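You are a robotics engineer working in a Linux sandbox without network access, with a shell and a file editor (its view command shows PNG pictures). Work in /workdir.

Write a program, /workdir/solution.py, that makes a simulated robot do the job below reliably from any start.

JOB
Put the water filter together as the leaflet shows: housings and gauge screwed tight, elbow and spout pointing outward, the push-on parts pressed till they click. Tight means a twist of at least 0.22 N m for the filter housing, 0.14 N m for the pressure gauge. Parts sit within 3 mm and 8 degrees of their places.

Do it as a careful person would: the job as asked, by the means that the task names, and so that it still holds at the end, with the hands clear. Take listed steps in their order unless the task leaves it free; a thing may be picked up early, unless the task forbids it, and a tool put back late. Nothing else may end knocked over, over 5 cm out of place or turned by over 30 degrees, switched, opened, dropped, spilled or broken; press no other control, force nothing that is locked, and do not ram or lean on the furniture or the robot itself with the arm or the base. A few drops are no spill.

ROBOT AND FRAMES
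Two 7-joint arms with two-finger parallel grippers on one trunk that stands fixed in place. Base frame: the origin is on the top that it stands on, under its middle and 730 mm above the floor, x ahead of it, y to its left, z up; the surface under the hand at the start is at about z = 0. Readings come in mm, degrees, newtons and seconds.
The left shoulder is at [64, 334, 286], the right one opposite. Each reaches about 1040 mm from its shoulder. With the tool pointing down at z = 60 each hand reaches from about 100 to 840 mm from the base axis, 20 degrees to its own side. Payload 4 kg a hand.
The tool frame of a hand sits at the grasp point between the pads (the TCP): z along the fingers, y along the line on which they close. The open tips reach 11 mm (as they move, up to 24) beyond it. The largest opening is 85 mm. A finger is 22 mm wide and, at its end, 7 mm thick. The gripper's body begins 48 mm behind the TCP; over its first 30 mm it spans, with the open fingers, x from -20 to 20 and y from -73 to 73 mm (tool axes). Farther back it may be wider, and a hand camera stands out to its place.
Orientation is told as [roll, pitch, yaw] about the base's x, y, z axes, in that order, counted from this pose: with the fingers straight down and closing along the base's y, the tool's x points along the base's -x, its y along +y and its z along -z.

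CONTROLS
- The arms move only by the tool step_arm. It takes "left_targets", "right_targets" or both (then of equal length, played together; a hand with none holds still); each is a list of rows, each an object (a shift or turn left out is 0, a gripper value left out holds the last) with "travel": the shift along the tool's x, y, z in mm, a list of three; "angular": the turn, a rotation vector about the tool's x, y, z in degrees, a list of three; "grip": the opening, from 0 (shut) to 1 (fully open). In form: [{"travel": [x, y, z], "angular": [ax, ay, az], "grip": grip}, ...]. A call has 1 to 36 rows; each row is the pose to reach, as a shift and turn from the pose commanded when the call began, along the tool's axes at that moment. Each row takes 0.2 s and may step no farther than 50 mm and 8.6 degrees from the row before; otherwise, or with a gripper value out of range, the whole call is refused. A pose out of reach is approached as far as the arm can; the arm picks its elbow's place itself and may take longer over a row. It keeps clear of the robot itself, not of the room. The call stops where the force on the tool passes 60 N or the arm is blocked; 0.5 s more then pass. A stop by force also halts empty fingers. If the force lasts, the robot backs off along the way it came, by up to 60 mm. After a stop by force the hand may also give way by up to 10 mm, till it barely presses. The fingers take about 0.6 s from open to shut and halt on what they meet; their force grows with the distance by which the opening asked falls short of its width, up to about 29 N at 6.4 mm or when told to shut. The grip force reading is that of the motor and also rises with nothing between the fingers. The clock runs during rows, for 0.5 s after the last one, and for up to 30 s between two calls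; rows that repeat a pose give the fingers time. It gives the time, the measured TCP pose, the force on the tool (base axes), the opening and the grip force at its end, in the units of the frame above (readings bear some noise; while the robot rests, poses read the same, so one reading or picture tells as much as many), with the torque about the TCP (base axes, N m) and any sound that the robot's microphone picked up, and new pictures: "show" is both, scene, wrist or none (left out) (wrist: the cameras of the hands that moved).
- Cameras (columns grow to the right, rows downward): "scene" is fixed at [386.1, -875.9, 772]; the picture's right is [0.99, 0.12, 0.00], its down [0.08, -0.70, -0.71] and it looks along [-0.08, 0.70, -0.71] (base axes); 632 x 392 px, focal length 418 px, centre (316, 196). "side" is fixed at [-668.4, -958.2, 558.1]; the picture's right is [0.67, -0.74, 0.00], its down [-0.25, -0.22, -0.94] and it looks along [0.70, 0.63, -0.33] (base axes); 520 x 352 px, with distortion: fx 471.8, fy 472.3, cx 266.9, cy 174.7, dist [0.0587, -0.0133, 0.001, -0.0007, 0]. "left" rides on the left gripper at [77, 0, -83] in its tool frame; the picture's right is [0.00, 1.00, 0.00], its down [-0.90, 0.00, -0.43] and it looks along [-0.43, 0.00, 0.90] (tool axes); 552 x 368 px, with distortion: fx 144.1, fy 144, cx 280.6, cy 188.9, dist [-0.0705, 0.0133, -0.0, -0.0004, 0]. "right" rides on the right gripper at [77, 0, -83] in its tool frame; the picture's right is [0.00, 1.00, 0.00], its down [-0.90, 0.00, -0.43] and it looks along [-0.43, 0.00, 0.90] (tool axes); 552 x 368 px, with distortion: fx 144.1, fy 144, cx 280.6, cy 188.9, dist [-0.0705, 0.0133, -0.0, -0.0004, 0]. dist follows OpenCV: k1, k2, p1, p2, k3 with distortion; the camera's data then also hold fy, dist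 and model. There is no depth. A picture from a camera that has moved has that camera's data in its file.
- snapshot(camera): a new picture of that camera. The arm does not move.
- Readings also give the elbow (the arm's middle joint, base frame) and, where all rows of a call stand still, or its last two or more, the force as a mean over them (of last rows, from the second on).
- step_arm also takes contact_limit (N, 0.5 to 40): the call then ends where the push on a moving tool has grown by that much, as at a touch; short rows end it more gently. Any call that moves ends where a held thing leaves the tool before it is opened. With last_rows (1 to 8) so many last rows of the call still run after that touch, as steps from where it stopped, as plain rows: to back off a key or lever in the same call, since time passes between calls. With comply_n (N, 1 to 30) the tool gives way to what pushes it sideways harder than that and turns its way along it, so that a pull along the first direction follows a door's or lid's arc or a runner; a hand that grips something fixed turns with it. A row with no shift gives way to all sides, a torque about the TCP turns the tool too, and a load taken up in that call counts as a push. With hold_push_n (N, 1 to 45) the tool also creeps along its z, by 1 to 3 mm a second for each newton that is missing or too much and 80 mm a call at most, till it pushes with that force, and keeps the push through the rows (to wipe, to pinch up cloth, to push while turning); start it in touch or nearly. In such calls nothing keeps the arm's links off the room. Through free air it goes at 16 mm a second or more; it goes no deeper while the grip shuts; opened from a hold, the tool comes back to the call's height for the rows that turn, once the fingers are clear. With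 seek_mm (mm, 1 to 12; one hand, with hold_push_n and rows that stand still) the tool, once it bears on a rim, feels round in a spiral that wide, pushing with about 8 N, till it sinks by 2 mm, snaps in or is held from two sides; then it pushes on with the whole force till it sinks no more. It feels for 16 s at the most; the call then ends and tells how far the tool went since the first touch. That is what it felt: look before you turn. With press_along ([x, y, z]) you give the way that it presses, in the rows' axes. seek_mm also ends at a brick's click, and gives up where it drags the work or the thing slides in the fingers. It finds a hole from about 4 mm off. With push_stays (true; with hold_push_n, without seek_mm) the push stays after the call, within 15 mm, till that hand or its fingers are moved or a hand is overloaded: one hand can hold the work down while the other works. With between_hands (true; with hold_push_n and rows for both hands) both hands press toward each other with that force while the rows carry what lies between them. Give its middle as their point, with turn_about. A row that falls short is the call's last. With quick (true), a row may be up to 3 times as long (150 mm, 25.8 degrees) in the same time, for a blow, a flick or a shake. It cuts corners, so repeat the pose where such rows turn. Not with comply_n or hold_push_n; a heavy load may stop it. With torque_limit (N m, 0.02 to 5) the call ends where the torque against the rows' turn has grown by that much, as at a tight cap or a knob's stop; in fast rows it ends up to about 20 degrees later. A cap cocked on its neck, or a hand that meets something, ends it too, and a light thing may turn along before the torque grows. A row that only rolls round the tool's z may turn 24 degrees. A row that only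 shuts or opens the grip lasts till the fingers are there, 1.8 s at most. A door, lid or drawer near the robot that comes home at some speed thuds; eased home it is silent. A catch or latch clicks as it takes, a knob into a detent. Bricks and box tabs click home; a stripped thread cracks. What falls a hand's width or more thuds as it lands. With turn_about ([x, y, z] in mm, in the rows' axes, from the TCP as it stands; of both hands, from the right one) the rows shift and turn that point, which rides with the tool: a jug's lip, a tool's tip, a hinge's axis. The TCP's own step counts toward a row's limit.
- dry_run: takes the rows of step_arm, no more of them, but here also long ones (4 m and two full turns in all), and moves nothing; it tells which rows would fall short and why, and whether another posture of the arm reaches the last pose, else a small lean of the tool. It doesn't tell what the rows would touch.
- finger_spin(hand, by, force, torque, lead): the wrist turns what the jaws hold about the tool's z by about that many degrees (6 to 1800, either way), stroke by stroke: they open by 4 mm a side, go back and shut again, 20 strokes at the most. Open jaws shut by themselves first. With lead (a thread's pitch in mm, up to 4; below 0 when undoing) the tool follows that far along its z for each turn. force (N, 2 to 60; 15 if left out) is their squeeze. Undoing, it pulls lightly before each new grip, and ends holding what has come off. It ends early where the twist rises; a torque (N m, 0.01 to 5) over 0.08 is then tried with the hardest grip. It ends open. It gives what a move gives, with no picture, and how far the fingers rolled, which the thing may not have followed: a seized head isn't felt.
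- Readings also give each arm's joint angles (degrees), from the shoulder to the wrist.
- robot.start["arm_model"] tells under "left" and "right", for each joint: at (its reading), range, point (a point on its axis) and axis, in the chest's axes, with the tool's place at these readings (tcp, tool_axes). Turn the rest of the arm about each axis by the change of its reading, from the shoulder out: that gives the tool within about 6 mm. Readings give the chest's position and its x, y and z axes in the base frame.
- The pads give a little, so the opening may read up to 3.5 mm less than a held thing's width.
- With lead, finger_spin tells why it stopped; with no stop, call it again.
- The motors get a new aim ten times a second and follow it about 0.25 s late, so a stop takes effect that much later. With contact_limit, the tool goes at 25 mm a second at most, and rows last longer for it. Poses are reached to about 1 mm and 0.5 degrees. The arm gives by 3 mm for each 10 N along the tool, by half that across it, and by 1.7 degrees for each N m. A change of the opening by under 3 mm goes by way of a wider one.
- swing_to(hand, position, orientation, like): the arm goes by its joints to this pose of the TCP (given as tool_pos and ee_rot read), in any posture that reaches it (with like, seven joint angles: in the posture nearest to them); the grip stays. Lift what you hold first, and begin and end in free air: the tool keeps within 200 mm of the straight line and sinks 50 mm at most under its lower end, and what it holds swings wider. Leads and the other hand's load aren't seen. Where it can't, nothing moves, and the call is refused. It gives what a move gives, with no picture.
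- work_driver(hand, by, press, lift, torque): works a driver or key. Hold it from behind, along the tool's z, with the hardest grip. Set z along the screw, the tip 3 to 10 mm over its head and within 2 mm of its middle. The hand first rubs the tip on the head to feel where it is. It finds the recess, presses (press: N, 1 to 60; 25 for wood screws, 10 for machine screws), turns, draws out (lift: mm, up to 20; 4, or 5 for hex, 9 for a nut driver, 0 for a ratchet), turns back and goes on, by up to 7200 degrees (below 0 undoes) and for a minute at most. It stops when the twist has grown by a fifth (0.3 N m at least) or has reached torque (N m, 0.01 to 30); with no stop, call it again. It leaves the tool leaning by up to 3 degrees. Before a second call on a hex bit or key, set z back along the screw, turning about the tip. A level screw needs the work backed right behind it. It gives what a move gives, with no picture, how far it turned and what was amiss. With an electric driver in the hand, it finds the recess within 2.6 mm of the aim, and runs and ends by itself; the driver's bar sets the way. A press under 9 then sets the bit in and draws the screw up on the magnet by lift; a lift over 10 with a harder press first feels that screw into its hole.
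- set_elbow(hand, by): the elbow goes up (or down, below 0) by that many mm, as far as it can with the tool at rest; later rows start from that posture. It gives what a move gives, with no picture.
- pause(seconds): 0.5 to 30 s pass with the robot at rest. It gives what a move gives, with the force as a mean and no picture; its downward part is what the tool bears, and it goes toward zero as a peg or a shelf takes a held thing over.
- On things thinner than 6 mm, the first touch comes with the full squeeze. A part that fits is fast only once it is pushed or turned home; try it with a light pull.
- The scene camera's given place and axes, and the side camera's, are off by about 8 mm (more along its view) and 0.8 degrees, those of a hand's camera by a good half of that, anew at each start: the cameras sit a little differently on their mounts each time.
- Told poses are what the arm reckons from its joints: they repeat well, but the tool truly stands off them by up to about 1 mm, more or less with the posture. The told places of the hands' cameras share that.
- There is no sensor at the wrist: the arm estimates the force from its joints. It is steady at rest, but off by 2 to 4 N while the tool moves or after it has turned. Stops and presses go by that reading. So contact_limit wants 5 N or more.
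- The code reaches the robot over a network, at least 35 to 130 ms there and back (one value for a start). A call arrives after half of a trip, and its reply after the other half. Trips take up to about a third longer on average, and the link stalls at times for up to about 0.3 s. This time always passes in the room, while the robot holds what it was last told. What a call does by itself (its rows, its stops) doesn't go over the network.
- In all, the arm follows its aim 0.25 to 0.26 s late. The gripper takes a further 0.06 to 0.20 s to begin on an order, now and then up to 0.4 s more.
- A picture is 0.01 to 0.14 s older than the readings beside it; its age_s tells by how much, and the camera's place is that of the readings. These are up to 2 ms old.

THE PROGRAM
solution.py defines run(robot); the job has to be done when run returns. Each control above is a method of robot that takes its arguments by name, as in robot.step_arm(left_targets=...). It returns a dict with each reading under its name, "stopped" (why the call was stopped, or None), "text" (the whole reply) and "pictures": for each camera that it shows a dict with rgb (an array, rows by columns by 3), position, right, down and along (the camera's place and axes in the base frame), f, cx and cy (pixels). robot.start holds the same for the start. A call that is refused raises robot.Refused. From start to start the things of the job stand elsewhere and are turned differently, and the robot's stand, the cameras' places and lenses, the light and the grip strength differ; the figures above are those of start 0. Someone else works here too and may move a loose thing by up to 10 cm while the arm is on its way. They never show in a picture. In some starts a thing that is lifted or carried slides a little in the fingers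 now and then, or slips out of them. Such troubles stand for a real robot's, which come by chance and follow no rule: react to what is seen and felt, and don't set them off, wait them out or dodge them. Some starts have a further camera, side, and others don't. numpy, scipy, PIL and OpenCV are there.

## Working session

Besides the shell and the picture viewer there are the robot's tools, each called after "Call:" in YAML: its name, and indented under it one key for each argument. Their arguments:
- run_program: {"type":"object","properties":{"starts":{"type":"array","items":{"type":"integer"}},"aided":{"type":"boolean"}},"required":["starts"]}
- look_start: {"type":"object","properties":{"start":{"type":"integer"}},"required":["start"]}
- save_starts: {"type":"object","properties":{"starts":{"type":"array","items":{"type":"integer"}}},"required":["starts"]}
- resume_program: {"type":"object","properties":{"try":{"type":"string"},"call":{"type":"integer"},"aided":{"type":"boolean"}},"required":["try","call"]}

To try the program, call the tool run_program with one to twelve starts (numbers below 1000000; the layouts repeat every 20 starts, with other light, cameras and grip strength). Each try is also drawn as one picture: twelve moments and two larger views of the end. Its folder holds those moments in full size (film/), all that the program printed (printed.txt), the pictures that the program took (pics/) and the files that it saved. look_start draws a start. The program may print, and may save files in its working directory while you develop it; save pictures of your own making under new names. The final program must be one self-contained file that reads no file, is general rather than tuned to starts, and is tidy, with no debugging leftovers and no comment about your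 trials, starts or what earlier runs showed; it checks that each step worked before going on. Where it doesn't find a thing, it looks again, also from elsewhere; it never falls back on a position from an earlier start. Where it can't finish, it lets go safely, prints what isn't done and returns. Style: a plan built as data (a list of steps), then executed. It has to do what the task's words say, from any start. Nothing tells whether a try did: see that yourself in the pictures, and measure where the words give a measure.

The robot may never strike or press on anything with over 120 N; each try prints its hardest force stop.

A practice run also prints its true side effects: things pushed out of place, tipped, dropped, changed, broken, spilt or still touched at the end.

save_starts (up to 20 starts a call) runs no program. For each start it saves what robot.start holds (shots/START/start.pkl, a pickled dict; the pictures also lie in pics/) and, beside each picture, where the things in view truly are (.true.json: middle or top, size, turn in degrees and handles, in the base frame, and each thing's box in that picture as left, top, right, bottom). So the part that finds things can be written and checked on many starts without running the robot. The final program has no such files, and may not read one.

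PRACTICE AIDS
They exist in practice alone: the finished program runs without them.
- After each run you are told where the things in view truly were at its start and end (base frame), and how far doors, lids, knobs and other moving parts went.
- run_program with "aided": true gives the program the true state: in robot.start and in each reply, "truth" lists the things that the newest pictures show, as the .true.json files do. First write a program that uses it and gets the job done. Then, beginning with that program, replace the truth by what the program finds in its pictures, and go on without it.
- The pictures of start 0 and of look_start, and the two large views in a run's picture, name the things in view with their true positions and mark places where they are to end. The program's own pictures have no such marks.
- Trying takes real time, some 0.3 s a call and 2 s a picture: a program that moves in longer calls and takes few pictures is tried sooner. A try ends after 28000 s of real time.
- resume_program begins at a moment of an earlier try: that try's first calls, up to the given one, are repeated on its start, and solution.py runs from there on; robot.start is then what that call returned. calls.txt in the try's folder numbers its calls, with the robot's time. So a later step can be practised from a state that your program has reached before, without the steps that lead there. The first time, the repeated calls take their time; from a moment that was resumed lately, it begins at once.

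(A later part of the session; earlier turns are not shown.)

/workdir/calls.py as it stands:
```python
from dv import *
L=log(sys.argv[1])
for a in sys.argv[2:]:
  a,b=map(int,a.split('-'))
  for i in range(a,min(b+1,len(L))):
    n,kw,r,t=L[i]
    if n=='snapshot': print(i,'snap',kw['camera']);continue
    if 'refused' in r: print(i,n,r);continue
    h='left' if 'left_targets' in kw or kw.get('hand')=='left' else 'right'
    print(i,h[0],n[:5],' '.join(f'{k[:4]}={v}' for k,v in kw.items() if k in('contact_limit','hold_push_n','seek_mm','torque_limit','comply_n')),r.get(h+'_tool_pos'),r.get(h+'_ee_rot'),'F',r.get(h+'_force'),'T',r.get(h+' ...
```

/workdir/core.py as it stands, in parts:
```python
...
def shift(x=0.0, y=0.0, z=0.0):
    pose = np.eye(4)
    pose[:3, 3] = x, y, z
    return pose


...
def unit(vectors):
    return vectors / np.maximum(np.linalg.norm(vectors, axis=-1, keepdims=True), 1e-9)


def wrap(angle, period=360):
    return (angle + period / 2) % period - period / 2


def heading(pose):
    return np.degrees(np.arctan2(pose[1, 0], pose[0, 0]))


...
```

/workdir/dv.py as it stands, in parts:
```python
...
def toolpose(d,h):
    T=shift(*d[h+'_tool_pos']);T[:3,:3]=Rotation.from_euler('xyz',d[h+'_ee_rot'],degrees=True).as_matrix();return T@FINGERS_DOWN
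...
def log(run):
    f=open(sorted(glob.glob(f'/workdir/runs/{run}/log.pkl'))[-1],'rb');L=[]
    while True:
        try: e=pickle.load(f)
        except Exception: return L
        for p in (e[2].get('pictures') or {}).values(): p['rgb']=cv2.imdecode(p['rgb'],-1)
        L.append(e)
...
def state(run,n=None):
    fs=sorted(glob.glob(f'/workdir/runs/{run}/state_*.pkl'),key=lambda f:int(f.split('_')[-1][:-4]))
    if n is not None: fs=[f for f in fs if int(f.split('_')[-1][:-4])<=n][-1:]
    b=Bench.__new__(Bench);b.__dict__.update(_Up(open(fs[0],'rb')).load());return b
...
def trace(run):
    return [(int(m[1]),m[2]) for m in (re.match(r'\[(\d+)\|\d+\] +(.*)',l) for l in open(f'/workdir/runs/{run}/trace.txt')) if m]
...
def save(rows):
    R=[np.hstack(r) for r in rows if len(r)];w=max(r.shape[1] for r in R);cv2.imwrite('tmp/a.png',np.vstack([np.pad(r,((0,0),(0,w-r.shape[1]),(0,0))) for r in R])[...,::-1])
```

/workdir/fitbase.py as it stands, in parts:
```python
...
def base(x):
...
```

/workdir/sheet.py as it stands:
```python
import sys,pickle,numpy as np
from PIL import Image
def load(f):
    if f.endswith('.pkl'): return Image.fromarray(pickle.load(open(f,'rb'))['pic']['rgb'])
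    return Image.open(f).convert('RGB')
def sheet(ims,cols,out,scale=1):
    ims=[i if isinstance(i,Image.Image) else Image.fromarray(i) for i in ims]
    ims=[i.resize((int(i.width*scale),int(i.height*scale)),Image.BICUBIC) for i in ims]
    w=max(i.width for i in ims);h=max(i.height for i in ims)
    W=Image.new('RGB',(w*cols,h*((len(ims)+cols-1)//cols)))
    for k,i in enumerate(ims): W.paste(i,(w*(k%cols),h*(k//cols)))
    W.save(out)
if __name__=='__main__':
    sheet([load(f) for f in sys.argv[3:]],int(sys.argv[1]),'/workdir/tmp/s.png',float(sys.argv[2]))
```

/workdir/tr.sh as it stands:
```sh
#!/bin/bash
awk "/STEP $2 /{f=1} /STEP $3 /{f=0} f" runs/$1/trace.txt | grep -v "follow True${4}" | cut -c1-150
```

View /workdir/tmp/a.png

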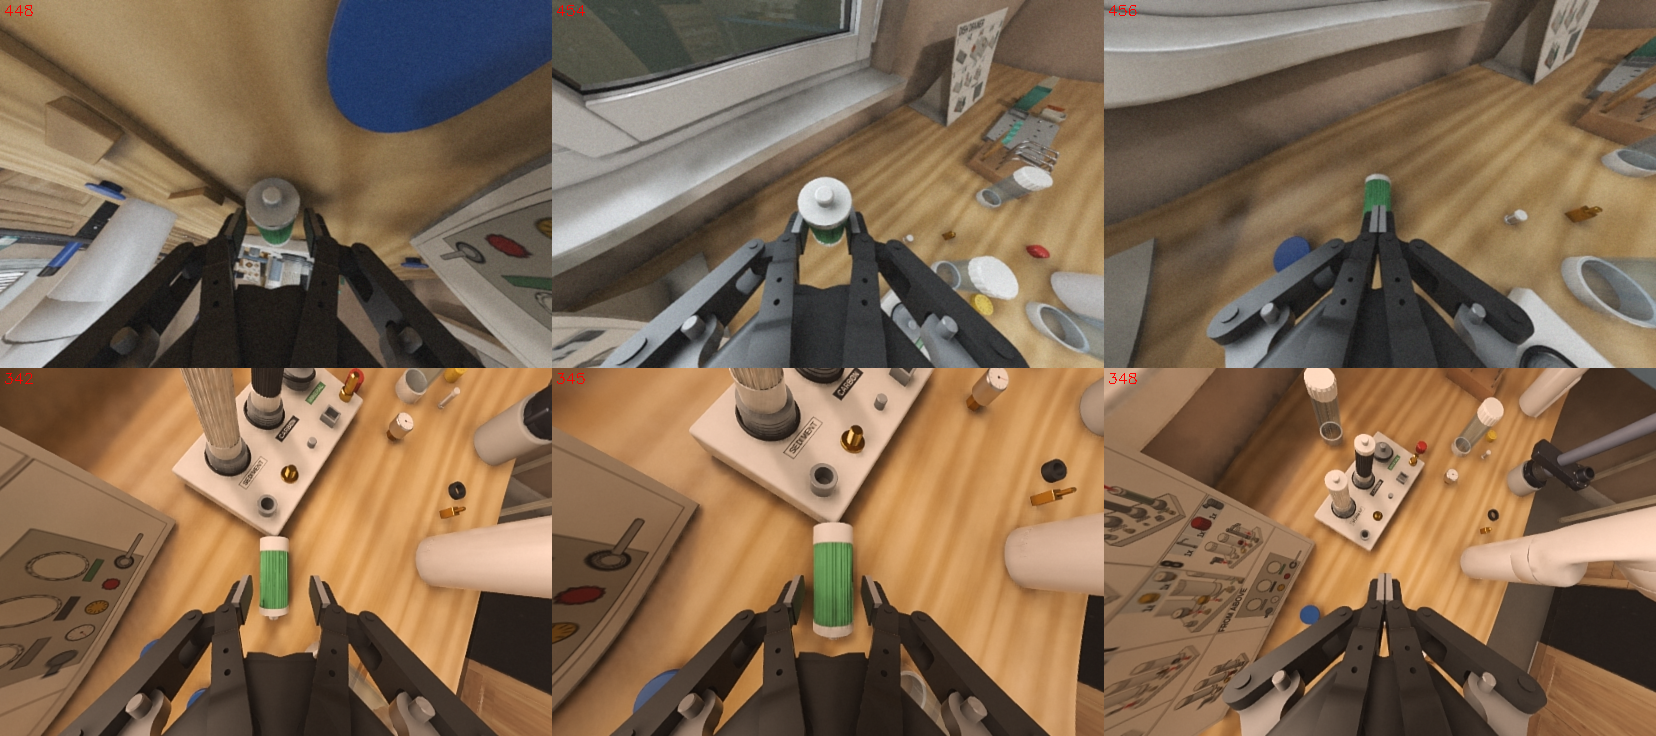

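```bash
cd /workdir && for s in 44 46 48 50 54 55 57 58 65 72; do ./tr.sh 030_start$s 0 3 | grep "ease\|press 7\|peck\|seated\|CHOOSE\|top" | sed 's/CHOOSE . sealing ring ([^)]*)/\nC/; s/\[[0-9]*|[0-9]*\] *//; s/  */ /g; s/.tw., 0, //; s/via None//' | tr '\n' ' ' | sed 's/ C /\nC /g' | sed -E 's/press 7 \[[^]]* ([-0-9.]+) ?\] -> \[[^]]* ([-0-9.]+) ?\]/P \1>\2/g' | cut -c1-260; echo; done
```

```text
C ('right', 'lean', 0, 'yaw', -350)  top [0.5 0.3 0. ] sup 0.64 top [0.4 0.6 0. ] sup 0.49 ease [0. 0.7 4.7] tilt 0.1 [-0.1 -0.1 0.1 0. 0. 0. ] sup 0.56 P 39.3>33.6  peck 1 caught 33.6 found [-0.4 -0.3] [] P 29.6>29.6  seated [ 0.9 0.3 -0.6 0.9 -0.6 0. ] sup 0
C ('right', 'lean', 0, 'yaw', -350)  top [0.9 0.5 0. ] sup 0.62 top [0.3 0.5 0. ] sup 0.53 ease [-0.4 -0. 7.4] tilt 1.7 [-0.1 -0. 0.1 0. -1.3 0. ] sup 0.61 P 28.7>28.5  seated [ 1.5 0.5 -1.1 0.1 -0.2 0. ] sup 0.73 0.69 [] 
C ('right', 'lean', -15, 'yaw', -330)  top [1.2 1.4 0. ] sup 0.60 top [0.6 0.7 0. ] sup 0.45 ease [-1.2 -0.2 4.6] tilt 1.5 [-0.1 -0. 0. 0. 1.2 0. ] sup 0.63 P 40.3>36.4  peck 1 caught 36.4 found [-0.5 0.3] [] P 30.9>30.7  seated [ 1. 0.7 -1.4 -0.8 -0.8 0. ] su


C ('left', 'lean', 0, 'yaw', -320)  top [ 0.3 -0.9 0. ] sup 0.77 top [ 0.2 -0.5 0. ] sup 0.49 ease [ 0.8 -0.6 5.7] tilt 1.7 [-0. -0. -0. 0. 1.5 0. ] sup 0.85 P 39.4>37.4  peck 1 caught 37.4 found [-0.8 0.4] [] P 30.>28.5  seated [-0.4 -0.7 -0.6 -0.1 0.1 0. ] s
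C ('left', 'lean', 0, 'yaw', -340)  top [-0. -0.6 0. ] sup 0.78 top [-0. -0.6 0. ] sup 0.49 ease [ 0.9 -0.3 5. ] tilt 0.4 [ 0. -0. 0. 0. 0.1 0. ] sup 0.71 P 38.9>33.5  peck 1 caught 33.5 found [-0.8 0.8] [] P 28.7>28.4  seated [-0.1 -0.6 -0.5 0.4 0.5 0. ] sup 
C ('left', 'lean', 4, 'yaw', -340)  top [ 0.2 -0.5 0. ] sup 0.68 top [ 0. -0.1 0. ] sup 0.49 ease [0.1 0.1 5.4] tilt 0.6 [ 0.1 -0.1 -0.1 0. 0.2 0. ] sup 0.73 P 28.6>28.4  seated [-0.4 -0.6 -1. -1.1 1.2 0. ] sup 0.85 0.60 [] 


C ('left', 'lean', 4, 'yaw', -320)  top [-0.1 -0.7 0. ] sup 0.74 top [ 0.4 -0.3 0. ] sup 0.53 ease [ 0.7 -0.3 5. ] tilt 1.3 [ 0. -0. -0. 0. 1.4 0. ] sup 0.80 P 40.3>34.9  peck 37 caught 34.9 found [-0.4 -0.1] [] 
C ('left', 'lean', 0, 'yaw', 0)  top [-0. -0.6 0. ] sup 0.72 top [ 0.3 -0.2 0. ] sup 0.54 ease [ 0.5 -0.4 5. ] tilt 1.0 [ 0.1 0.2 -0.1 0. 1.2 0. ] sup 0.65 P 39.9>32.6  peck 1 caught 32.6 found [-0.7 1. ] [] P 29.9>29.5  seated [-0.5 -0.9 -0.2 -0.2 0.1 0. ] su
C ('right', 'lean', 0, 'yaw', -320)  top [0. 0.6 0. ] sup 0.75 top [0.3 0.2 0. ] sup 0.59 ease [-0.5 -0.2 6.1] tilt 0.0 [ 0. -0.1 -0.1 0. 0. 0. ] sup 0.78 P 29.6>29.4  seated [ 0.1 -0.5 -0.5 -0. -1.1 0. ] sup 0.92 0.86 [] 
C ('left', 'lean', 8, 'yaw', -350)  top [0.2 0.3 0. ] sup 0.69 top [ 0.3 -0.5 0. ] sup 0.49 ease [0.6 0.3 7. ] tilt 0.3 [ 0. -0. 0. 0. -0.2 0. ] sup 0.82 P 30.5>30.3  seated [-0.2 -0.6 -0.5 -0.4 0.6 0. ] sup 0.88 0.63 [] 


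C ('right', 'lean', 4, 'yaw', -320)  top [0.1 0.3 0. ] sup 0.63 top [ 0.9 -0.3 0. ] sup 0.50 ease [ 0.6 -0.4 8.7] tilt 0.2 [ 0. -0.1 -0. 0. -0.2 0. ] sup 0.82 P 31.2>31.1  seated [ 0.1 -1. 0. -0.5 0.3 0. ] sup 0.93 0.92 [] 
C ('right', 'lean', 8, 'yaw', -10)  top [-0.4 0.4 0. ] sup 0.65 top [0.1 0. 0. ] sup 0.48 ease [1.1 0.2 7.4] tilt 0.0 [-0. 0. 0. 0. 0.1 0. ] sup 0.76 P 31.9>31.7  seated [ 0.3 -0.6 -0.7 -1.2 -0.8 0. ] sup 0.89 0.51 [] 
C ('right', 'lean', 4, 'yaw', -320)  top [-0.3 0.7 0. ] sup 0.57 top [0.2 0.2 0. ] sup 0.50 ease [1.9 0.8 3.9] tilt 0.6 [-0. -0.1 -0. 0. -0.4 0. ] sup 0.73 P 40.8>38.1  peck 1 caught 38.1 found [-1.5 -0.5] [] P 31.1>31.  seated [ 0.4 -0.9 0.3 -0.4 0.3 0. ] sup


C ('right', 'lean', 0, 'yaw', -40)  top [ 0.4 -0.3 0. ] sup 0.74 top [ 0.1 -0.7 0. ] sup 0.56 ease [ 0.4 -0.3 7. ] tilt 0.2 [ 0. 0. -0. 0. -0.1 0. ] sup 0.83 P 28.9>28.8  seated [ 1. 0.4 -0.3 -0.2 -0.5 0. ] sup 0.85 0.84 [] 
C ('right', 'lean', 8, 'yaw', -30)  top [ 0.3 -0.4 0. ] sup 0.78 top [ 0.2 -0.5 0. ] sup 0.57 ease [ 0.4 -0.5 5. ] tilt 0.8 [0. 0. 0. 0. 0.7 0. ] sup 0.79 P 29.7>29.7  seated [ 0.2 0.1 -0.4 -0.1 -0.5 0. ] sup 0.87 0.56 [] 
C ('right', 'lean', 22, 'yaw', -170)  top [0.4 0.4 0. ] sup 0.68 top [-0.4 1.1 0. ] sup 0.57 ease [2.6 0.6 6.3] tilt 0.2 [ 0. 0.1 -0. 0. 0. 0. ] sup 0.83 P 32.1>31.9  seated [-0.1 -0.2 0.3 0.3 0.1 0. ] sup 0.83 0.49 [] 


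C ('left', 'lean', 4, 'yaw', -320)  top [ 0.2 -0.1 0. ] sup 0.73 top [0.1 0.1 0. ] sup 0.49 ease [ 0.1 -0.1 6.7] tilt 2.0 [ 0. 0. -0. 0. 2.1 0. ] sup 0.75 P 30.5>30.5  seated [ 0.6 -1.2 -0.2 -1. 0.3 0. ] sup 0.90 0.82 [] 
C ('left', 'lean', 0, 'yaw', -340)  top [0.1 0.3 0. ] sup 0.72 top [-0.4 0.8 0. ] sup 0.51 ease [ 0.5 -0. 5.9] tilt 1.2 [ 0.1 -0. 0. 0. 1.2 0. ] sup 0.58 P 28.8>28.7  seated [ 0.2 -0.1 -0.8 -0.3 -1.7 0. ] sup 0.85 0.64 [] 
C ('left', 'lean', 0, 'yaw', -20)  top [0.4 0.5 0. ] sup 0.71 top [ 0.7 -0.7 0. ] sup 0.52 ease [ 1.1 -0.3 5.1] tilt 0.8 [ 0. -0. 0. 0. 0.7 0. ] sup 0.72 P 39.9>32.6  peck 37 caught 32.6 found [1.7 0.3] [] 
C ('left', 'lean', 4, 'yaw', 0)  
C ('left', 'lean', 4, 'yaw', 0)  top [0.3 0.3 0. ] sup 0.69 top [-0. -0. 0.] sup 0.50 ease [ 1. 0.6 10.1] tilt 0.3 [ 0. 0. -0. 0. 0.1 0. ] sup 0.79 P 28.>27.3  seated [ 0.4 -0.7 -0.6 -1.2 -2. 0. ] sup 0.89 0.61 [] 


C ('left', 'lean', 0, 'yaw', -320)  top [ 0.2 -0.5 0. ] sup 0.73 top [ 0.4 -0. 0. ] sup 0.57 ease [ 0.7 -0.4 4.5] tilt 0.2 [ 0. -0. -0.1 0. 0.1 0. ] sup 0.79 P 40.7>40.5  peck 8 caught 40.5 found [-1.2 0.7] [] P 28.7>28.5  seated [ 0. -0.9 -0.6 -0.5 0.7 0. ] s
C ('left', 'lean', 0, 'yaw', -200)  top [ 0.1 -0.4 0. ] sup 0.75 top [-0.2 -0.4 0. ] sup 0.58 ease [-0.6 0.1 4.9] tilt 0.1 [-0. -0. -0. 0. 0.1 0. ] sup 0.73 P 29.5>28.3  seated [ 0.1 -0.5 -0.4 -1. 1.2 0. ] sup 0.85 0.61 [] 
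C ('left', 'lean', 8, 'yaw', -340)  top [0.2 0.1 0. ] sup 0.72 top [ 0.1 -0.1 0. ] sup 0.56 ease [ 0.9 -0. 7.5] tilt 0.2 [ 0.1 -0.2 -0.1 0. -0.1 0. ] sup 0.68 P 30.6>30.6  seated [-0.3 -0.6 0.1 0.4 0.2 0. ] sup 0.83 0.57 [] 


C ('left', 'lean', 4, 'yaw', -330)  top [ 0.2 -0. 0. ] sup 0.80 top [ 0.1 -0.1 0. ] sup 0.59 ease [0.3 0.3 4.4] tilt 0.0 [ 0. 0. -0. 0. -0.1 0. ] sup 0.86 P 38.2>29.3  seated [-0.3 -0.7 0.2 -0.4 -0.3 0. ] sup 0.91 0.66 [] 
C ('left', 'lean', 0, 'yaw', -220)  top [0.1 0.5 0. ] sup 0.81 top [0.4 0.2 0. ] sup 0.62 ease [ 0. -0.9 8.7] tilt 0.2 [ 0. 0. -0. 0. -0.1 0. ] sup 0.76 P 29.2>29.1  seated [ 0.2 -0.1 -0.5 -1.9 -1.7 0. ] sup 0.94 0.65 [] 
C ('left', 'lean', 8, 'yaw', -220)  top [-0. 0.2 0. ] sup 0.73 top [-0.2 -0.4 0. ] sup 0.54 ease [1.1 0. 4.9] tilt 1.8 [ 0.1 -0.2 -0. 0. 1.5 0. ] sup 0.66 P 40.>37.3  peck 8 caught 37.3 found [-1.5 1. ] [] P 31.4>30.9  seated [-0.1 0.2 3.1 -3.9 2.9 0. ] sup 0.


C ('left', 'lean', 15, 'yaw', -330)  top [ 0.3 -0.4 0. ] sup 0.75 top [-0. 0.3 0. ] sup 0.60 ease [ 2.1 -0.4 5.9] tilt 0.7 [-0.1 -0. 0.1 0. 0.5 0. ] sup 0.79 P 29.7>29.6  seated [-0.5 -0.1 -0.3 -0.2 0.4 0. ] sup 0.94 0.55 [] 
C ('right', 'lean', 8, 'yaw', -40)  top [-0.1 0.3 0. ] sup 0.72 top [0.6 0.2 0. ] sup 0.55 ease [ 1.3 -0.7 5.4] tilt 2.0 [-0. -0. 0.1 0. 2. 0. ] sup 0.87 P 33.5>33.1  seated [ 0.2 -0.7 3.1 -1.2 -0.9 0. ] sup 0.79 0.81 [] 
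C ('left', 'lean', 22, 'yaw', -350)  top [0.3 0.1 0. ] sup 0.73 top [-0.1 0.3 0. ] sup 0.60 ease [2.7 0.2 6.9] tilt 0.1 [ 0. -0. -0. 0. -0.1 0. ] sup 0.87 P 31.1>31.1  seated [-0.2 -0.3 -0.5 -0.1 0.3 0. ] sup 0.93 0.58 [] 


C ('left', 'lean', 4, 'yaw', -320)  top [0.3 0. 0. ] sup 0.78 top [ 0.4 -0.2 0. ] sup 0.51 ease [ 0.6 -0. 7.9] tilt 0.1 [0. 0. 0. 0. 0. 0.] sup 0.69 P 28.8>28.7  seated [ 0.5 -0.1 -0.3 -0.2 -1.7 0. ] sup 0.88 0.57 [] 
C ('left', 'lean', 0, 'yaw', -320)  top [0.1 0.4 0. ] sup 0.77 top [0.3 0.1 0. ] sup 0.55 ease [0.6 0. 5.2] tilt 2.8 [-0.1 -0. 0.1 0. 2.5 0. ] sup 0.81 P 33.5>32.9  peck 30 caught 32.9 found [-1. -0.6] [] P 31.4>29.7  seated [ 0.6 -1. -0.1 -0.1 0.1 0. ] sup 0.
C ('left', 'lean', 0, 'yaw', -210)  top [0.2 0.5 0. ] sup 0.73 top [ 0.3 -0.3 0. ] sup 0.53 ease [-0.2 0.3 7.3] tilt 1.1 [-0.1 -0. 0.1 0. 1. 0. ] sup 0.71 P 29.4>29.3  seated [ 0.3 -0.3 -0.2 -1.1 -0.3 0. ] sup 0.89 0.57 [] 
```

```bash
cd /workdir && cat > t.py <<'E'
from dv import *
for run in ('030_start65','030_start58'):
  last=None
  for i,e in enumerate(log(run)):
    S=sorted((int(t['centre'][2]),t['tilt']) for t in e[2].get('truth') or [] if t['name']=='sealing ring')
    if len(S)==3 and S!=last and all(25<s[0]<41 for s in S): print(run,i,S);last=S
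E
python3 t.py; grep -n "STEP [123] " runs/030_start65/trace.txt runs/030_start48/trace.txt; python3 calls.py 030_start48 38-62 | cut -c1-170
```

```text
030_start65 186 [(28, 0), (35, 15), (39, 1)]
030_start65 188 [(28, 0), (33, 1), (35, 14)]
030_start65 189 [(28, 0), (28, 0), (33, 1)]
030_start65 191 [(28, 0), (28, 0), (28, 0)]
030_start58 222 [(28, 0), (28, 0), (40, 7)]
030_start58 225 [(28, 0), (28, 0), (39, 8)]
030_start58 228 [(28, 0), (28, 0), (39, 10)]
030_start58 231 [(28, 0), (28, 0), (39, 11)]
030_start58 232 [(28, 0), (28, 0), (40, 11)]
030_start58 234 [(28, 0), (28, 0), (38, 12)]
030_start58 235 [(28, 0), (28, 0), (40, 12)]
030_start58 237 [(28, 0), (28, 0), (38, 14)]
030_start58 239 [(28, 0), (28, 0), (40, 14)]
030_start58 240 [(28, 0), (28, 0), (39, 14)]
030_start58 241 [(28, 0), (28, 0), (40, 14)]
030_start58 243 [(28, 0), (28, 0), (39, 14)]
030_start58 244 [(28, 0), (28, 0), (40, 14)]
030_start58 246 [(28, 0), (28, 0), (35, 14)]
030_start58 248 [(28, 0), (28, 0), (34, 13)]
030_start58 277 [(28, 0), (28, 0), (34, 12)]
runs/030_start65/trace.txt:57:[136|706] STEP 1 sealing ring real 1400
runs/030_start65/trace.txt:73:[167|755] STEP 2 sealing ring real 1451
runs/030_start65/trace.txt:89:[197|795] STEP 3 white cartridge real 1492
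runs/030_start48/trace.txt:76:[295|880] STEP 1 sealing ring real 1401
runs/030_start48/trace.txt:92:[326|926] STEP 2 sealing ring real 1443
runs/030_start48/trace.txt:108:[356|964] STEP 3 white cartridge real 1483
38 l swing  [317.6, 296.8, 346.1] [0.2, -0.2, -134.2] F [0.0, -2.2, -1.9] T -0.18 w 85.2  
39 l swing  [249.8, 470.4, 325.6] [-0.2, -0.2, -90.3] F [-0.6, -2.6, -0.9] T -0.21 w 85.2  
40 snap left
41 l swing  [203.3, 534.8, 479.8] [0.0, 0.1, -125.0] F [-0.7, -2.1, -2.5] T -0.25 w 85.2  
42 r swing  [280.2, -410.1, 325.5] [0.0, 0.0, 90.0] F [1.1, 0.3, 2.0] T 0.89 w 85.2  
43 snap right
44 r swing  [302.5, -236.8, 345.7] [0.1, -0.1, -170.2] F [2.8, 0.3, 3.0] T 1.26 w 85.2  
45 r swing  [270.0, 70.1, 335.3] [-0.1, -0.1, -70.2] F [1.8, 0.4, 2.0] T 0.79 w 85.2  
46 r swing  [79.7, 140.4, 277.3] [0.2, 0.0, -45.1] F [0.1, 0.1, 0.4] T 0.59 w 85.2  
47 snap right
48 r swing  [270.4, 70.1, 288.3] [0.0, 0.0, -155.7] F [0.7, 0.8, 1.8] T 1.36 w 85.2  
49 r swing  [295.0, -206.7, 298.1] [0.0, 0.1, 169.8] F [1.8, -0.8, 3.1] T 1.29 w 85.2  
50 r swing  [310.2, -359.8, 277.5] [-0.2, 0.1, 135.0] F [2.0, 1.6, 2.1] T 1.16 w 85.2  
51 snap right
52 r swing  [282.9, -464.2, 393.9] [0.0, 0.2, 130.2] F [1.3, 0.6, 2.1] T 1.12 w 85.2  
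53 r swing  [202.9, -535.3, 480.7] [-0.2, 0.0, 125.0] F [1.6, -1.5, 1.4] T 1.13 w 85.2  
54 l swing  [78.4, 592.3, 202.7] [0.1, -0.2, -179.9] F [0.5, -1.0, 0.5] T -0.12 w 85.2  
55 l step_  [79.9, 591.2, 87.6] [-0.1, 0.1, -179.9] F [-2.6, -1.3, -0.4] T -0.22 w 85.2  
56 snap left
57 l step_  [79.5, 592.3, 197.4] [-0.4, 0.2, -179.9] F [-1.1, -1.2, -2.1] T -0.24 w 85.2  
58 l swing  [114.0, 557.2, 202.6] [0.1, 0.3, -90.0] F [-0.9, -1.8, -1.3] T -0.11 w 85.2  
59 l step_  [113.8, 555.9, 87.4] [-0.1, -0.4, -90.1] F [-0.5, -1.0, 1.2] T -0.17 w 85.2  
60 snap left
61 l step_  [114.0, 555.7, 197.8] [0.0, -0.1, -90.0] F [-1.4, -2.9, -0.8] T -0.2 w 85.2  
62 l swing  [149.4, 592.1, 202.7] [0.0, 0.2, 0.0] F [-1.4, -1.8, -0.1] T 0.11 w 85.2  
```

```bash
cd /workdir && cat > t.py <<'E'
from dv import *
for run,a,z in (('030_start65',152,168),('030_start65',178,192),('030_start58',211,224),('030_start57',44,62)):
  L=log(run);b=state(run,a);print(run)
  for i in range(a,z):
    n,kw,r,t=L[i]
    S=[(t['centre'][2],t['tilt']) for t in r.get('truth') or [] if t['name']=='sealing ring' and t['centre'][2]>28.5 and np.hypot(*(t['centre'][:2]-b.base[:2,3]))<120]
    h='left' if 'left_targets' in kw else 'right'
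    if n=='step_arm': print(' ',i,{k:v for k,v in kw.items() if k in('contact_limit','hold_push_n')},r[h+'_tool_pos'],r[h+'_force'][2],r[h+'_gripper_width'],bool(r['stopped']),S)
E
python3 t.py
```

```text
030_start65
  153 {} [285.7, 30.3, 72.5] -0.5 55.6 False [(57.0, 1)]
  155 {} [286.0, 30.7, 62.3] 0.4 55.6 False [(47.0, 1)]
  156 {'contact_limit': 6} [285.8, 31.5, 56.8] 4.6 55.6 False [(41.0, 2)]
  158 {'contact_limit': 6} [285.6, 30.4, 50.5] 0.3 55.2 True [(36.0, 16)]
  159 {'hold_push_n': 7} [285.5, 30.6, 50.1] 6.4 55.2 False [(35.0, 15)]
  160 {'hold_push_n': 3} [285.5, 30.5, 50.0] 4.4 55.2 False [(35.0, 15)]
  161 {} [285.4, 30.5, 50.0] -0.6 64.4 False [(35.0, 15)]
  162 {} [285.4, 31.2, 79.9] 0.5 64.4 False [(35.0, 15)]
  167 {} [285.1, 31.6, 198.5] -0.4 64.4 False [(35.0, 15)]
030_start65
  178 {} [209.0, 365.7, 35.2] -0.6 55.2 False [(35.0, 15)]
  179 {} [208.7, 365.2, 197.9] 0.3 55.2 False [(35.0, 15)]
  183 {} [289.7, -59.5, 75.1] 1.4 54.8 False [(58.0, 1), (35.0, 15)]
  185 {} [287.9, -58.1, 63.3] 0.5 54.8 False [(47.0, 1), (35.0, 15)]
  186 {'contact_limit': 6} [287.7, -58.2, 55.9] 0.0 54.8 False [(39.0, 1), (35.0, 15)]
  188 {'contact_limit': 6} [288.0, -58.4, 49.6] 4.2 54.8 False [(33.0, 1), (35.0, 14)]
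  189 {'hold_push_n': 7} [288.0, -58.4, 49.6] 6.4 54.8 False [(33.0, 1)]
  190 {'hold_push_n': 3} [288.0, -58.4, 49.6] 4.1 54.8 False [(33.0, 1)]
  191 {} [287.9, -58.4, 49.5] -0.9 63.6 False []
030_start58
  211 {} [100.1, 553.2, 198.3] -1.5 55.5 False []
  216 {} [423.6, 206.2, 72.5] 1.1 55.5 False [(58.0, 3)]
  218 {} [424.9, 205.5, 62.5] 1.7 55.5 False [(48.0, 3)]
  219 {'contact_limit': 6} [425.1, 205.3, 57.5] 0.1 55.5 True [(43.0, 2)]
  221 {'contact_limit': 6} [425.4, 205.1, 57.2] -0.6 55.5 True [(43.0, 5)]
  222 {'hold_push_n': 7} [425.5, 205.0, 54.5] 6.2 55.5 False [(40.0, 7)]
  223 {} [425.5, 205.0, 56.6] -0.2 55.5 False [(42.0, 7)]
030_start57
  47 {} [410.3, 529.6, 135.3] -0.2 55.5 False []
  48 {'contact_limit': 6} [410.8, 530.0, 123.1] 0.1 55.5 True []
  49 {} [410.8, 530.0, 123.1] -0.1 64.8 False []
  50 {} [409.7, 530.0, 168.4] -1.2 64.8 False []
  51 {} [410.3, 530.1, 197.9] -1.0 64.8 False []
  57 {} [181.4, 76.7, 56.7] 2.0 45.3 False []
  59 {} [181.3, 76.4, 46.6] 3.9 45.3 False []
  60 {'contact_limit': 10} [181.3, 76.3, 28.7] -0.5 45.3 False []
```

```bash
cd /workdir && cat > t.py <<'E'
from dv import *
R=[]
for s in (44,46,48,50,54,55,57,58,65,72):
  run=f'030_start{s}';L=log(run);T=trace(run)
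  for k,(n,t) in enumerate(T):
    if t.startswith('base True') and L[n+2][1].get('contact_limit')==6:
        h='left' if 'left_targets' in L[n+1][1] else 'right'
        P0=toolpose(L[n-1][2],h);goal=P0@shift(*L[n+1][1][h+'_targets'][-1]['travel']);P1=toolpose(L[n+1][2],h);P2=toolpose(L[n+2][2],h)
        name=[x for m,x in T[:k] if x.startswith('STEP')][-1].split()[1]
        sh=np.array([64,334 if h=='left' else -334]);rad=unit(P1[:2,3]-sh);F=np.array([rad,[-rad[1],rad[0]]])
        R.append([int(name),*F@(P1-goal)[:2,3],*F@(P2-P1)[:2,3],(P2-P1)[2,3],*F@(goal-P0)[:2,3],wrap(heading(P1)-np.degrees(np.arctan2(rad[1],rad[0])))])
R=np.array(R);np.save('tmp/res.npy',R)
for nm,m in (('rings',R[:,0]<3),('rest',R[:,0]>=3)):
    X=R[m];print(nm,len(X),'mean',X[:,1:8].mean(0),'sd',X[:,1:8].std(0),'corr',np.corrcoef(X[:,1],X[:,3])[0,1],np.corrcoef(X[:,2],X[:,4])[0,1],np.corrcoef(X[:,1],X[:,6])[0,1],np.corrcoef(X[:,2],X[:,7])[0,1])
print(R[R[:,0]<3][:,1:].round(1))
E
python3 t.py
```

```text
rings 32 mean [-0.12 -0.15  0.24  0.04 -6.17 -0.48 -0.5 ] sd [0.46 0.36 0.54 0.32 1.45 0.69 0.7 ] corr -0.38899041287552744 -0.5928370970859066 0.4822532965307107 -0.051177113861169694
rest 136 mean [ -0.1   -0.05   0.24  -0.05 -33.12   0.15  -0.04] sd [ 0.48  0.41  0.56  0.47 39.34  0.75  0.6 ] corr -0.4831694440380698 -0.3765110307126125 0.20478887035977272 0.27202536161015084
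[[ -0.7   0.1   0.5  -0.5  -4.7   0.    0.5  31.6]
 [ -0.5  -0.   -0.3  -0.1  -7.4  -1.9   0.7  18.6]
 [ -0.   -0.4  -0.2   0.1  -4.8  -0.5  -0.7  24.1]
 [ -0.5   0.1   1.    0.1  -5.7  -0.4  -0.6 -33.9]
 [ -0.4  -0.4   0.9  -0.1  -5.   -0.4   0.2 -27.2]
 [  0.1  -0.1  -0.2  -0.1  -5.4  -0.8  -0.4  -3.9]
 [  0.5  -0.5   0.4   0.3  -5.    0.6  -0.8  -6.2]
 [  0.   -0.1   0.5   0.3  -5.   -1.3   0.3  -5.9]
 [ -0.1  -0.8  -0.4   0.3  -6.1  -1.5   0.  -12.5]
 [ -0.1  -0.   -0.4  -0.4  -7.   -0.8  -0.2  13.7]
 [ -0.2  -0.2   0.1   0.4  -8.7  -0.5  -0.9 -13.2]
 [ -0.2  -0.8   0.1  -0.2  -7.5  -0.7  -1.4   6.4]
 [ -0.6   0.1   1.8  -0.6  -4.    0.3  -2.    9.7]
 [  0.3  -0.1   0.3   0.4  -7.    0.1  -0.8  16.8]
 [  0.4  -0.4  -0.2   0.5  -5.    0.8   0.3  -6.4]
 [ -0.7   0.4   0.4  -0.4  -6.8  -0.6   0.4  38.1]
 [  0.2  -0.9  -0.4   0.2  -6.7  -0.3  -0.4 -12.2]
 [ -0.8  -0.3   0.6   0.1  -5.9  -1.4  -0.2   5.9]
 [ -0.3  -0.4   1.    0.4  -5.1  -0.5  -1.7   7.7]
 [ -0.7   0.4   0.4  -0.5 -10.1  -0.3  -0.9   7.3]
 [  0.1   0.2   0.8  -0.   -4.5   0.5  -0.2 -32.3]
 [  0.6  -0.1  -0.5   0.1  -4.9  -0.4   0.1 -24.7]
 [  0.3   0.5  -0.1   0.1  -7.5  -0.1  -0.5  -1.5]
 [  0.2   0.2   0.1  -0.3  -4.4  -0.5  -1.   28.3]
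 [  0.1  -0.6  -0.9   0.4  -8.7  -1.1  -1.2  51.7]
 [  0.7   0.    0.3  -0.1  -5.    0.7  -0.3 -26.1]
 [ -0.9  -0.6   0.6   0.4  -6.2  -0.5  -0.   -5.4]
 [  0.2  -0.5   0.6   0.6  -5.5   0.3   0.5  -8.7]
 [ -0.3   0.2  -0.   -0.2  -7.4  -1.8  -1.1  10.1]
 [ -1.2  -0.3   0.4   0.1  -7.9  -1.5  -0.7   3.6]
 [  0.4   0.    0.7   0.3  -5.2  -0.4  -1.8  24.4]
 [ -0.1   0.2  -0.3  -0.5  -7.3  -0.4  -1.1  27.6]]
```

```bash
cd /workdir && cat src/85_base.py; grep -n "KEEP_OFF\|check_load\|look_further\|\.search(" src/*.py
```

```text
# ---------------------------------------------------------------- placing the base

def workable(bench, base):
    """Whether a nearly upright hand could do every step, with a little to spare, if the base stood at that pose."""
    trial = copy(bench)
    for offset, index in product(8 * circle(4)[0], reversed(range(len(PLAN)))):
        step, trial.base, trial.loose, trial.done = PLAN[index], shift(*offset) @ base, [], PLAN[:index]
        part, turning = Part(step.kind, step.pose(trial.base)), bool(step.thread)
        if not any(approaches(part, [grasp], trial.obstacles(part), np.zeros_like, opening(step.kind, turning), turning)
                   for grasp in grasps_for(part, bench.sighted) if abs(grasp.lean) <= 15):
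            return False
    return True


def track(bench, goal):
    """Where the base's plate is on its straight way to a goal."""
    return [Block((-140, -75, 0), (140, 75, PLATE), pose) for pose in np.linspace(bench.base, goal, 5)[1:]]


def in_the_way(bench, goal):
    plates = track(bench, goal)
    return [part for part in bench.loose
            if min(clearance(plates, shape.place[None, :3, 3]) - shape.radius for shape in part.footprint()) < 18]


def base_goal(bench):
    """The workable pose to which the base is slid most easily; it keeps its distance from the rack."""
    unknown = bench.unknown(FIXTURES + [shape for part in bench.loose for shape in part.bulk()])
    plate = lattice(np.linspace(-140, 140, 29), np.linspace(-75, 75, 16), [10]).reshape(-1, 3)
    from_rack = min(clearance(bench.rack, carry(bench.base, plate)).min() - 5, 100)

    def effort(goal):
        passed = np.vstack([carry(block.place, plate) for block in track(bench, goal)])
        if clearance(bench.rack, passed).min() < from_rack or clearance(FIXTURES, passed).min() < 15:
            return np.inf
        around = carry(goal, plate * (1.15, 1.3, 1))
        return apart(goal, bench.base) + 80 * len(in_the_way(bench, goal)) + 2000 * unknown(around).mean()

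    if workable(bench, bench.base):
        return bench.base
    goals = [shift(*way) @ bench.base for way in lattice(*[range(-180, 181, 15)] * 2).reshape(-1, 2)]
    ranked = sorted(zip(map(effort, goals), goals), key=lambda option: option[0])
    return next((goal for cost, goal in ranked if np.isfinite(cost) and workable(bench, goal)), bench.base)


def slide_base(bench, goal):
    """Drags the base by its middle socket, unless something has moved in the meantime."""
    handle = Part(HANDLE, bench.base @ shift(*CARBON, PLATE))
    source = bench.approaches(handle, OPEN_TO_TAKE)
    way = shift(*(goal - bench.base)[:3, 3])
    grasps = [grasp for grasp in source if grasp.hand.reaches(way @ grasp.tool(handle, source[grasp].spin))]
    if not grasps:
        raise Trouble("the filter base cannot be slid to a handier place")
    grasp = min(grasps, key=lambda grasp: source[grasp].cost)
    hand, tool = grasp.hand, grasp.tool(handle, source[grasp].spin)
    bench.send(hand, shift(z=CLEAR_HEIGHT - PLATE) @ tool)
    view = hand.look()
    if bench.follow_base(view, hand) and bench.unchanged(view, goal):
        hand.move(shift(z=35) @ tool, width=HANDLE.width + OPEN_TO_TAKE)
        hand.move(tool, pace=5, contact_limit=10)
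        hand.check_at(tool)
        hand.grip(0)
        hand.move(way @ tool, pace=4, contact_limit=30)
        hand.grip(HANDLE.width + OPEN_TO_TAKE)
        hand.rise()
        bench.base = way @ bench.base
        bench.follow_base(hand.look(), hand)


def place_base(bench):
    """Beside an arm's column some ports are out of reach, so the base is first slid to a handier place."""
    goal = base_goal(bench)
    for _ in range(10):
        if apart(goal, bench.base) < 6:
            return
        for kind in bench.missing():
            bench.find_missing(kind)
        parts = in_the_way(bench, goal)
        if parts:
            move_aside(bench, parts[0], track(bench, goal))
        else:
            slide_base(bench, goal)
    raise Trouble("the filter base did not get to its place")


src/20_parts.py:24:KEEP_OFF = [Cylinder(70, 0, 650, column.place) for column in FIXTURES[:2]]      # the robot lets no hand come nearer
src/50_arms.py:90:        self.check_load()
src/50_arms.py:119:        self.check_load()
src/50_arms.py:150:    def check_load(self):
src/70_bench.py:34:        return shapes + FIXTURES + KEEP_OFF + self.rack + [self.plate()] * int(beside_plate)
src/70_bench.py:96:            self.search(kind, views, self.base, 600)
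src/70_bench.py:147:    def look_further(self, views, centre, radius, level):
src/70_bench.py:180:            self.look_further(views, self.base, 600, max(kind.height for kind in self.missing()))
src/70_bench.py:221:                self.look_further(views, centre, min(radius + 70 * count, 650), kind.height / 2)
src/70_bench.py:234:            self.search(kind, [hand.look()], hand.pose, 200)
src/70_bench.py:250:            self.search(part.kind, [view], part.pose, 150)
src/80_work.py:97:    hand.check_load()
```

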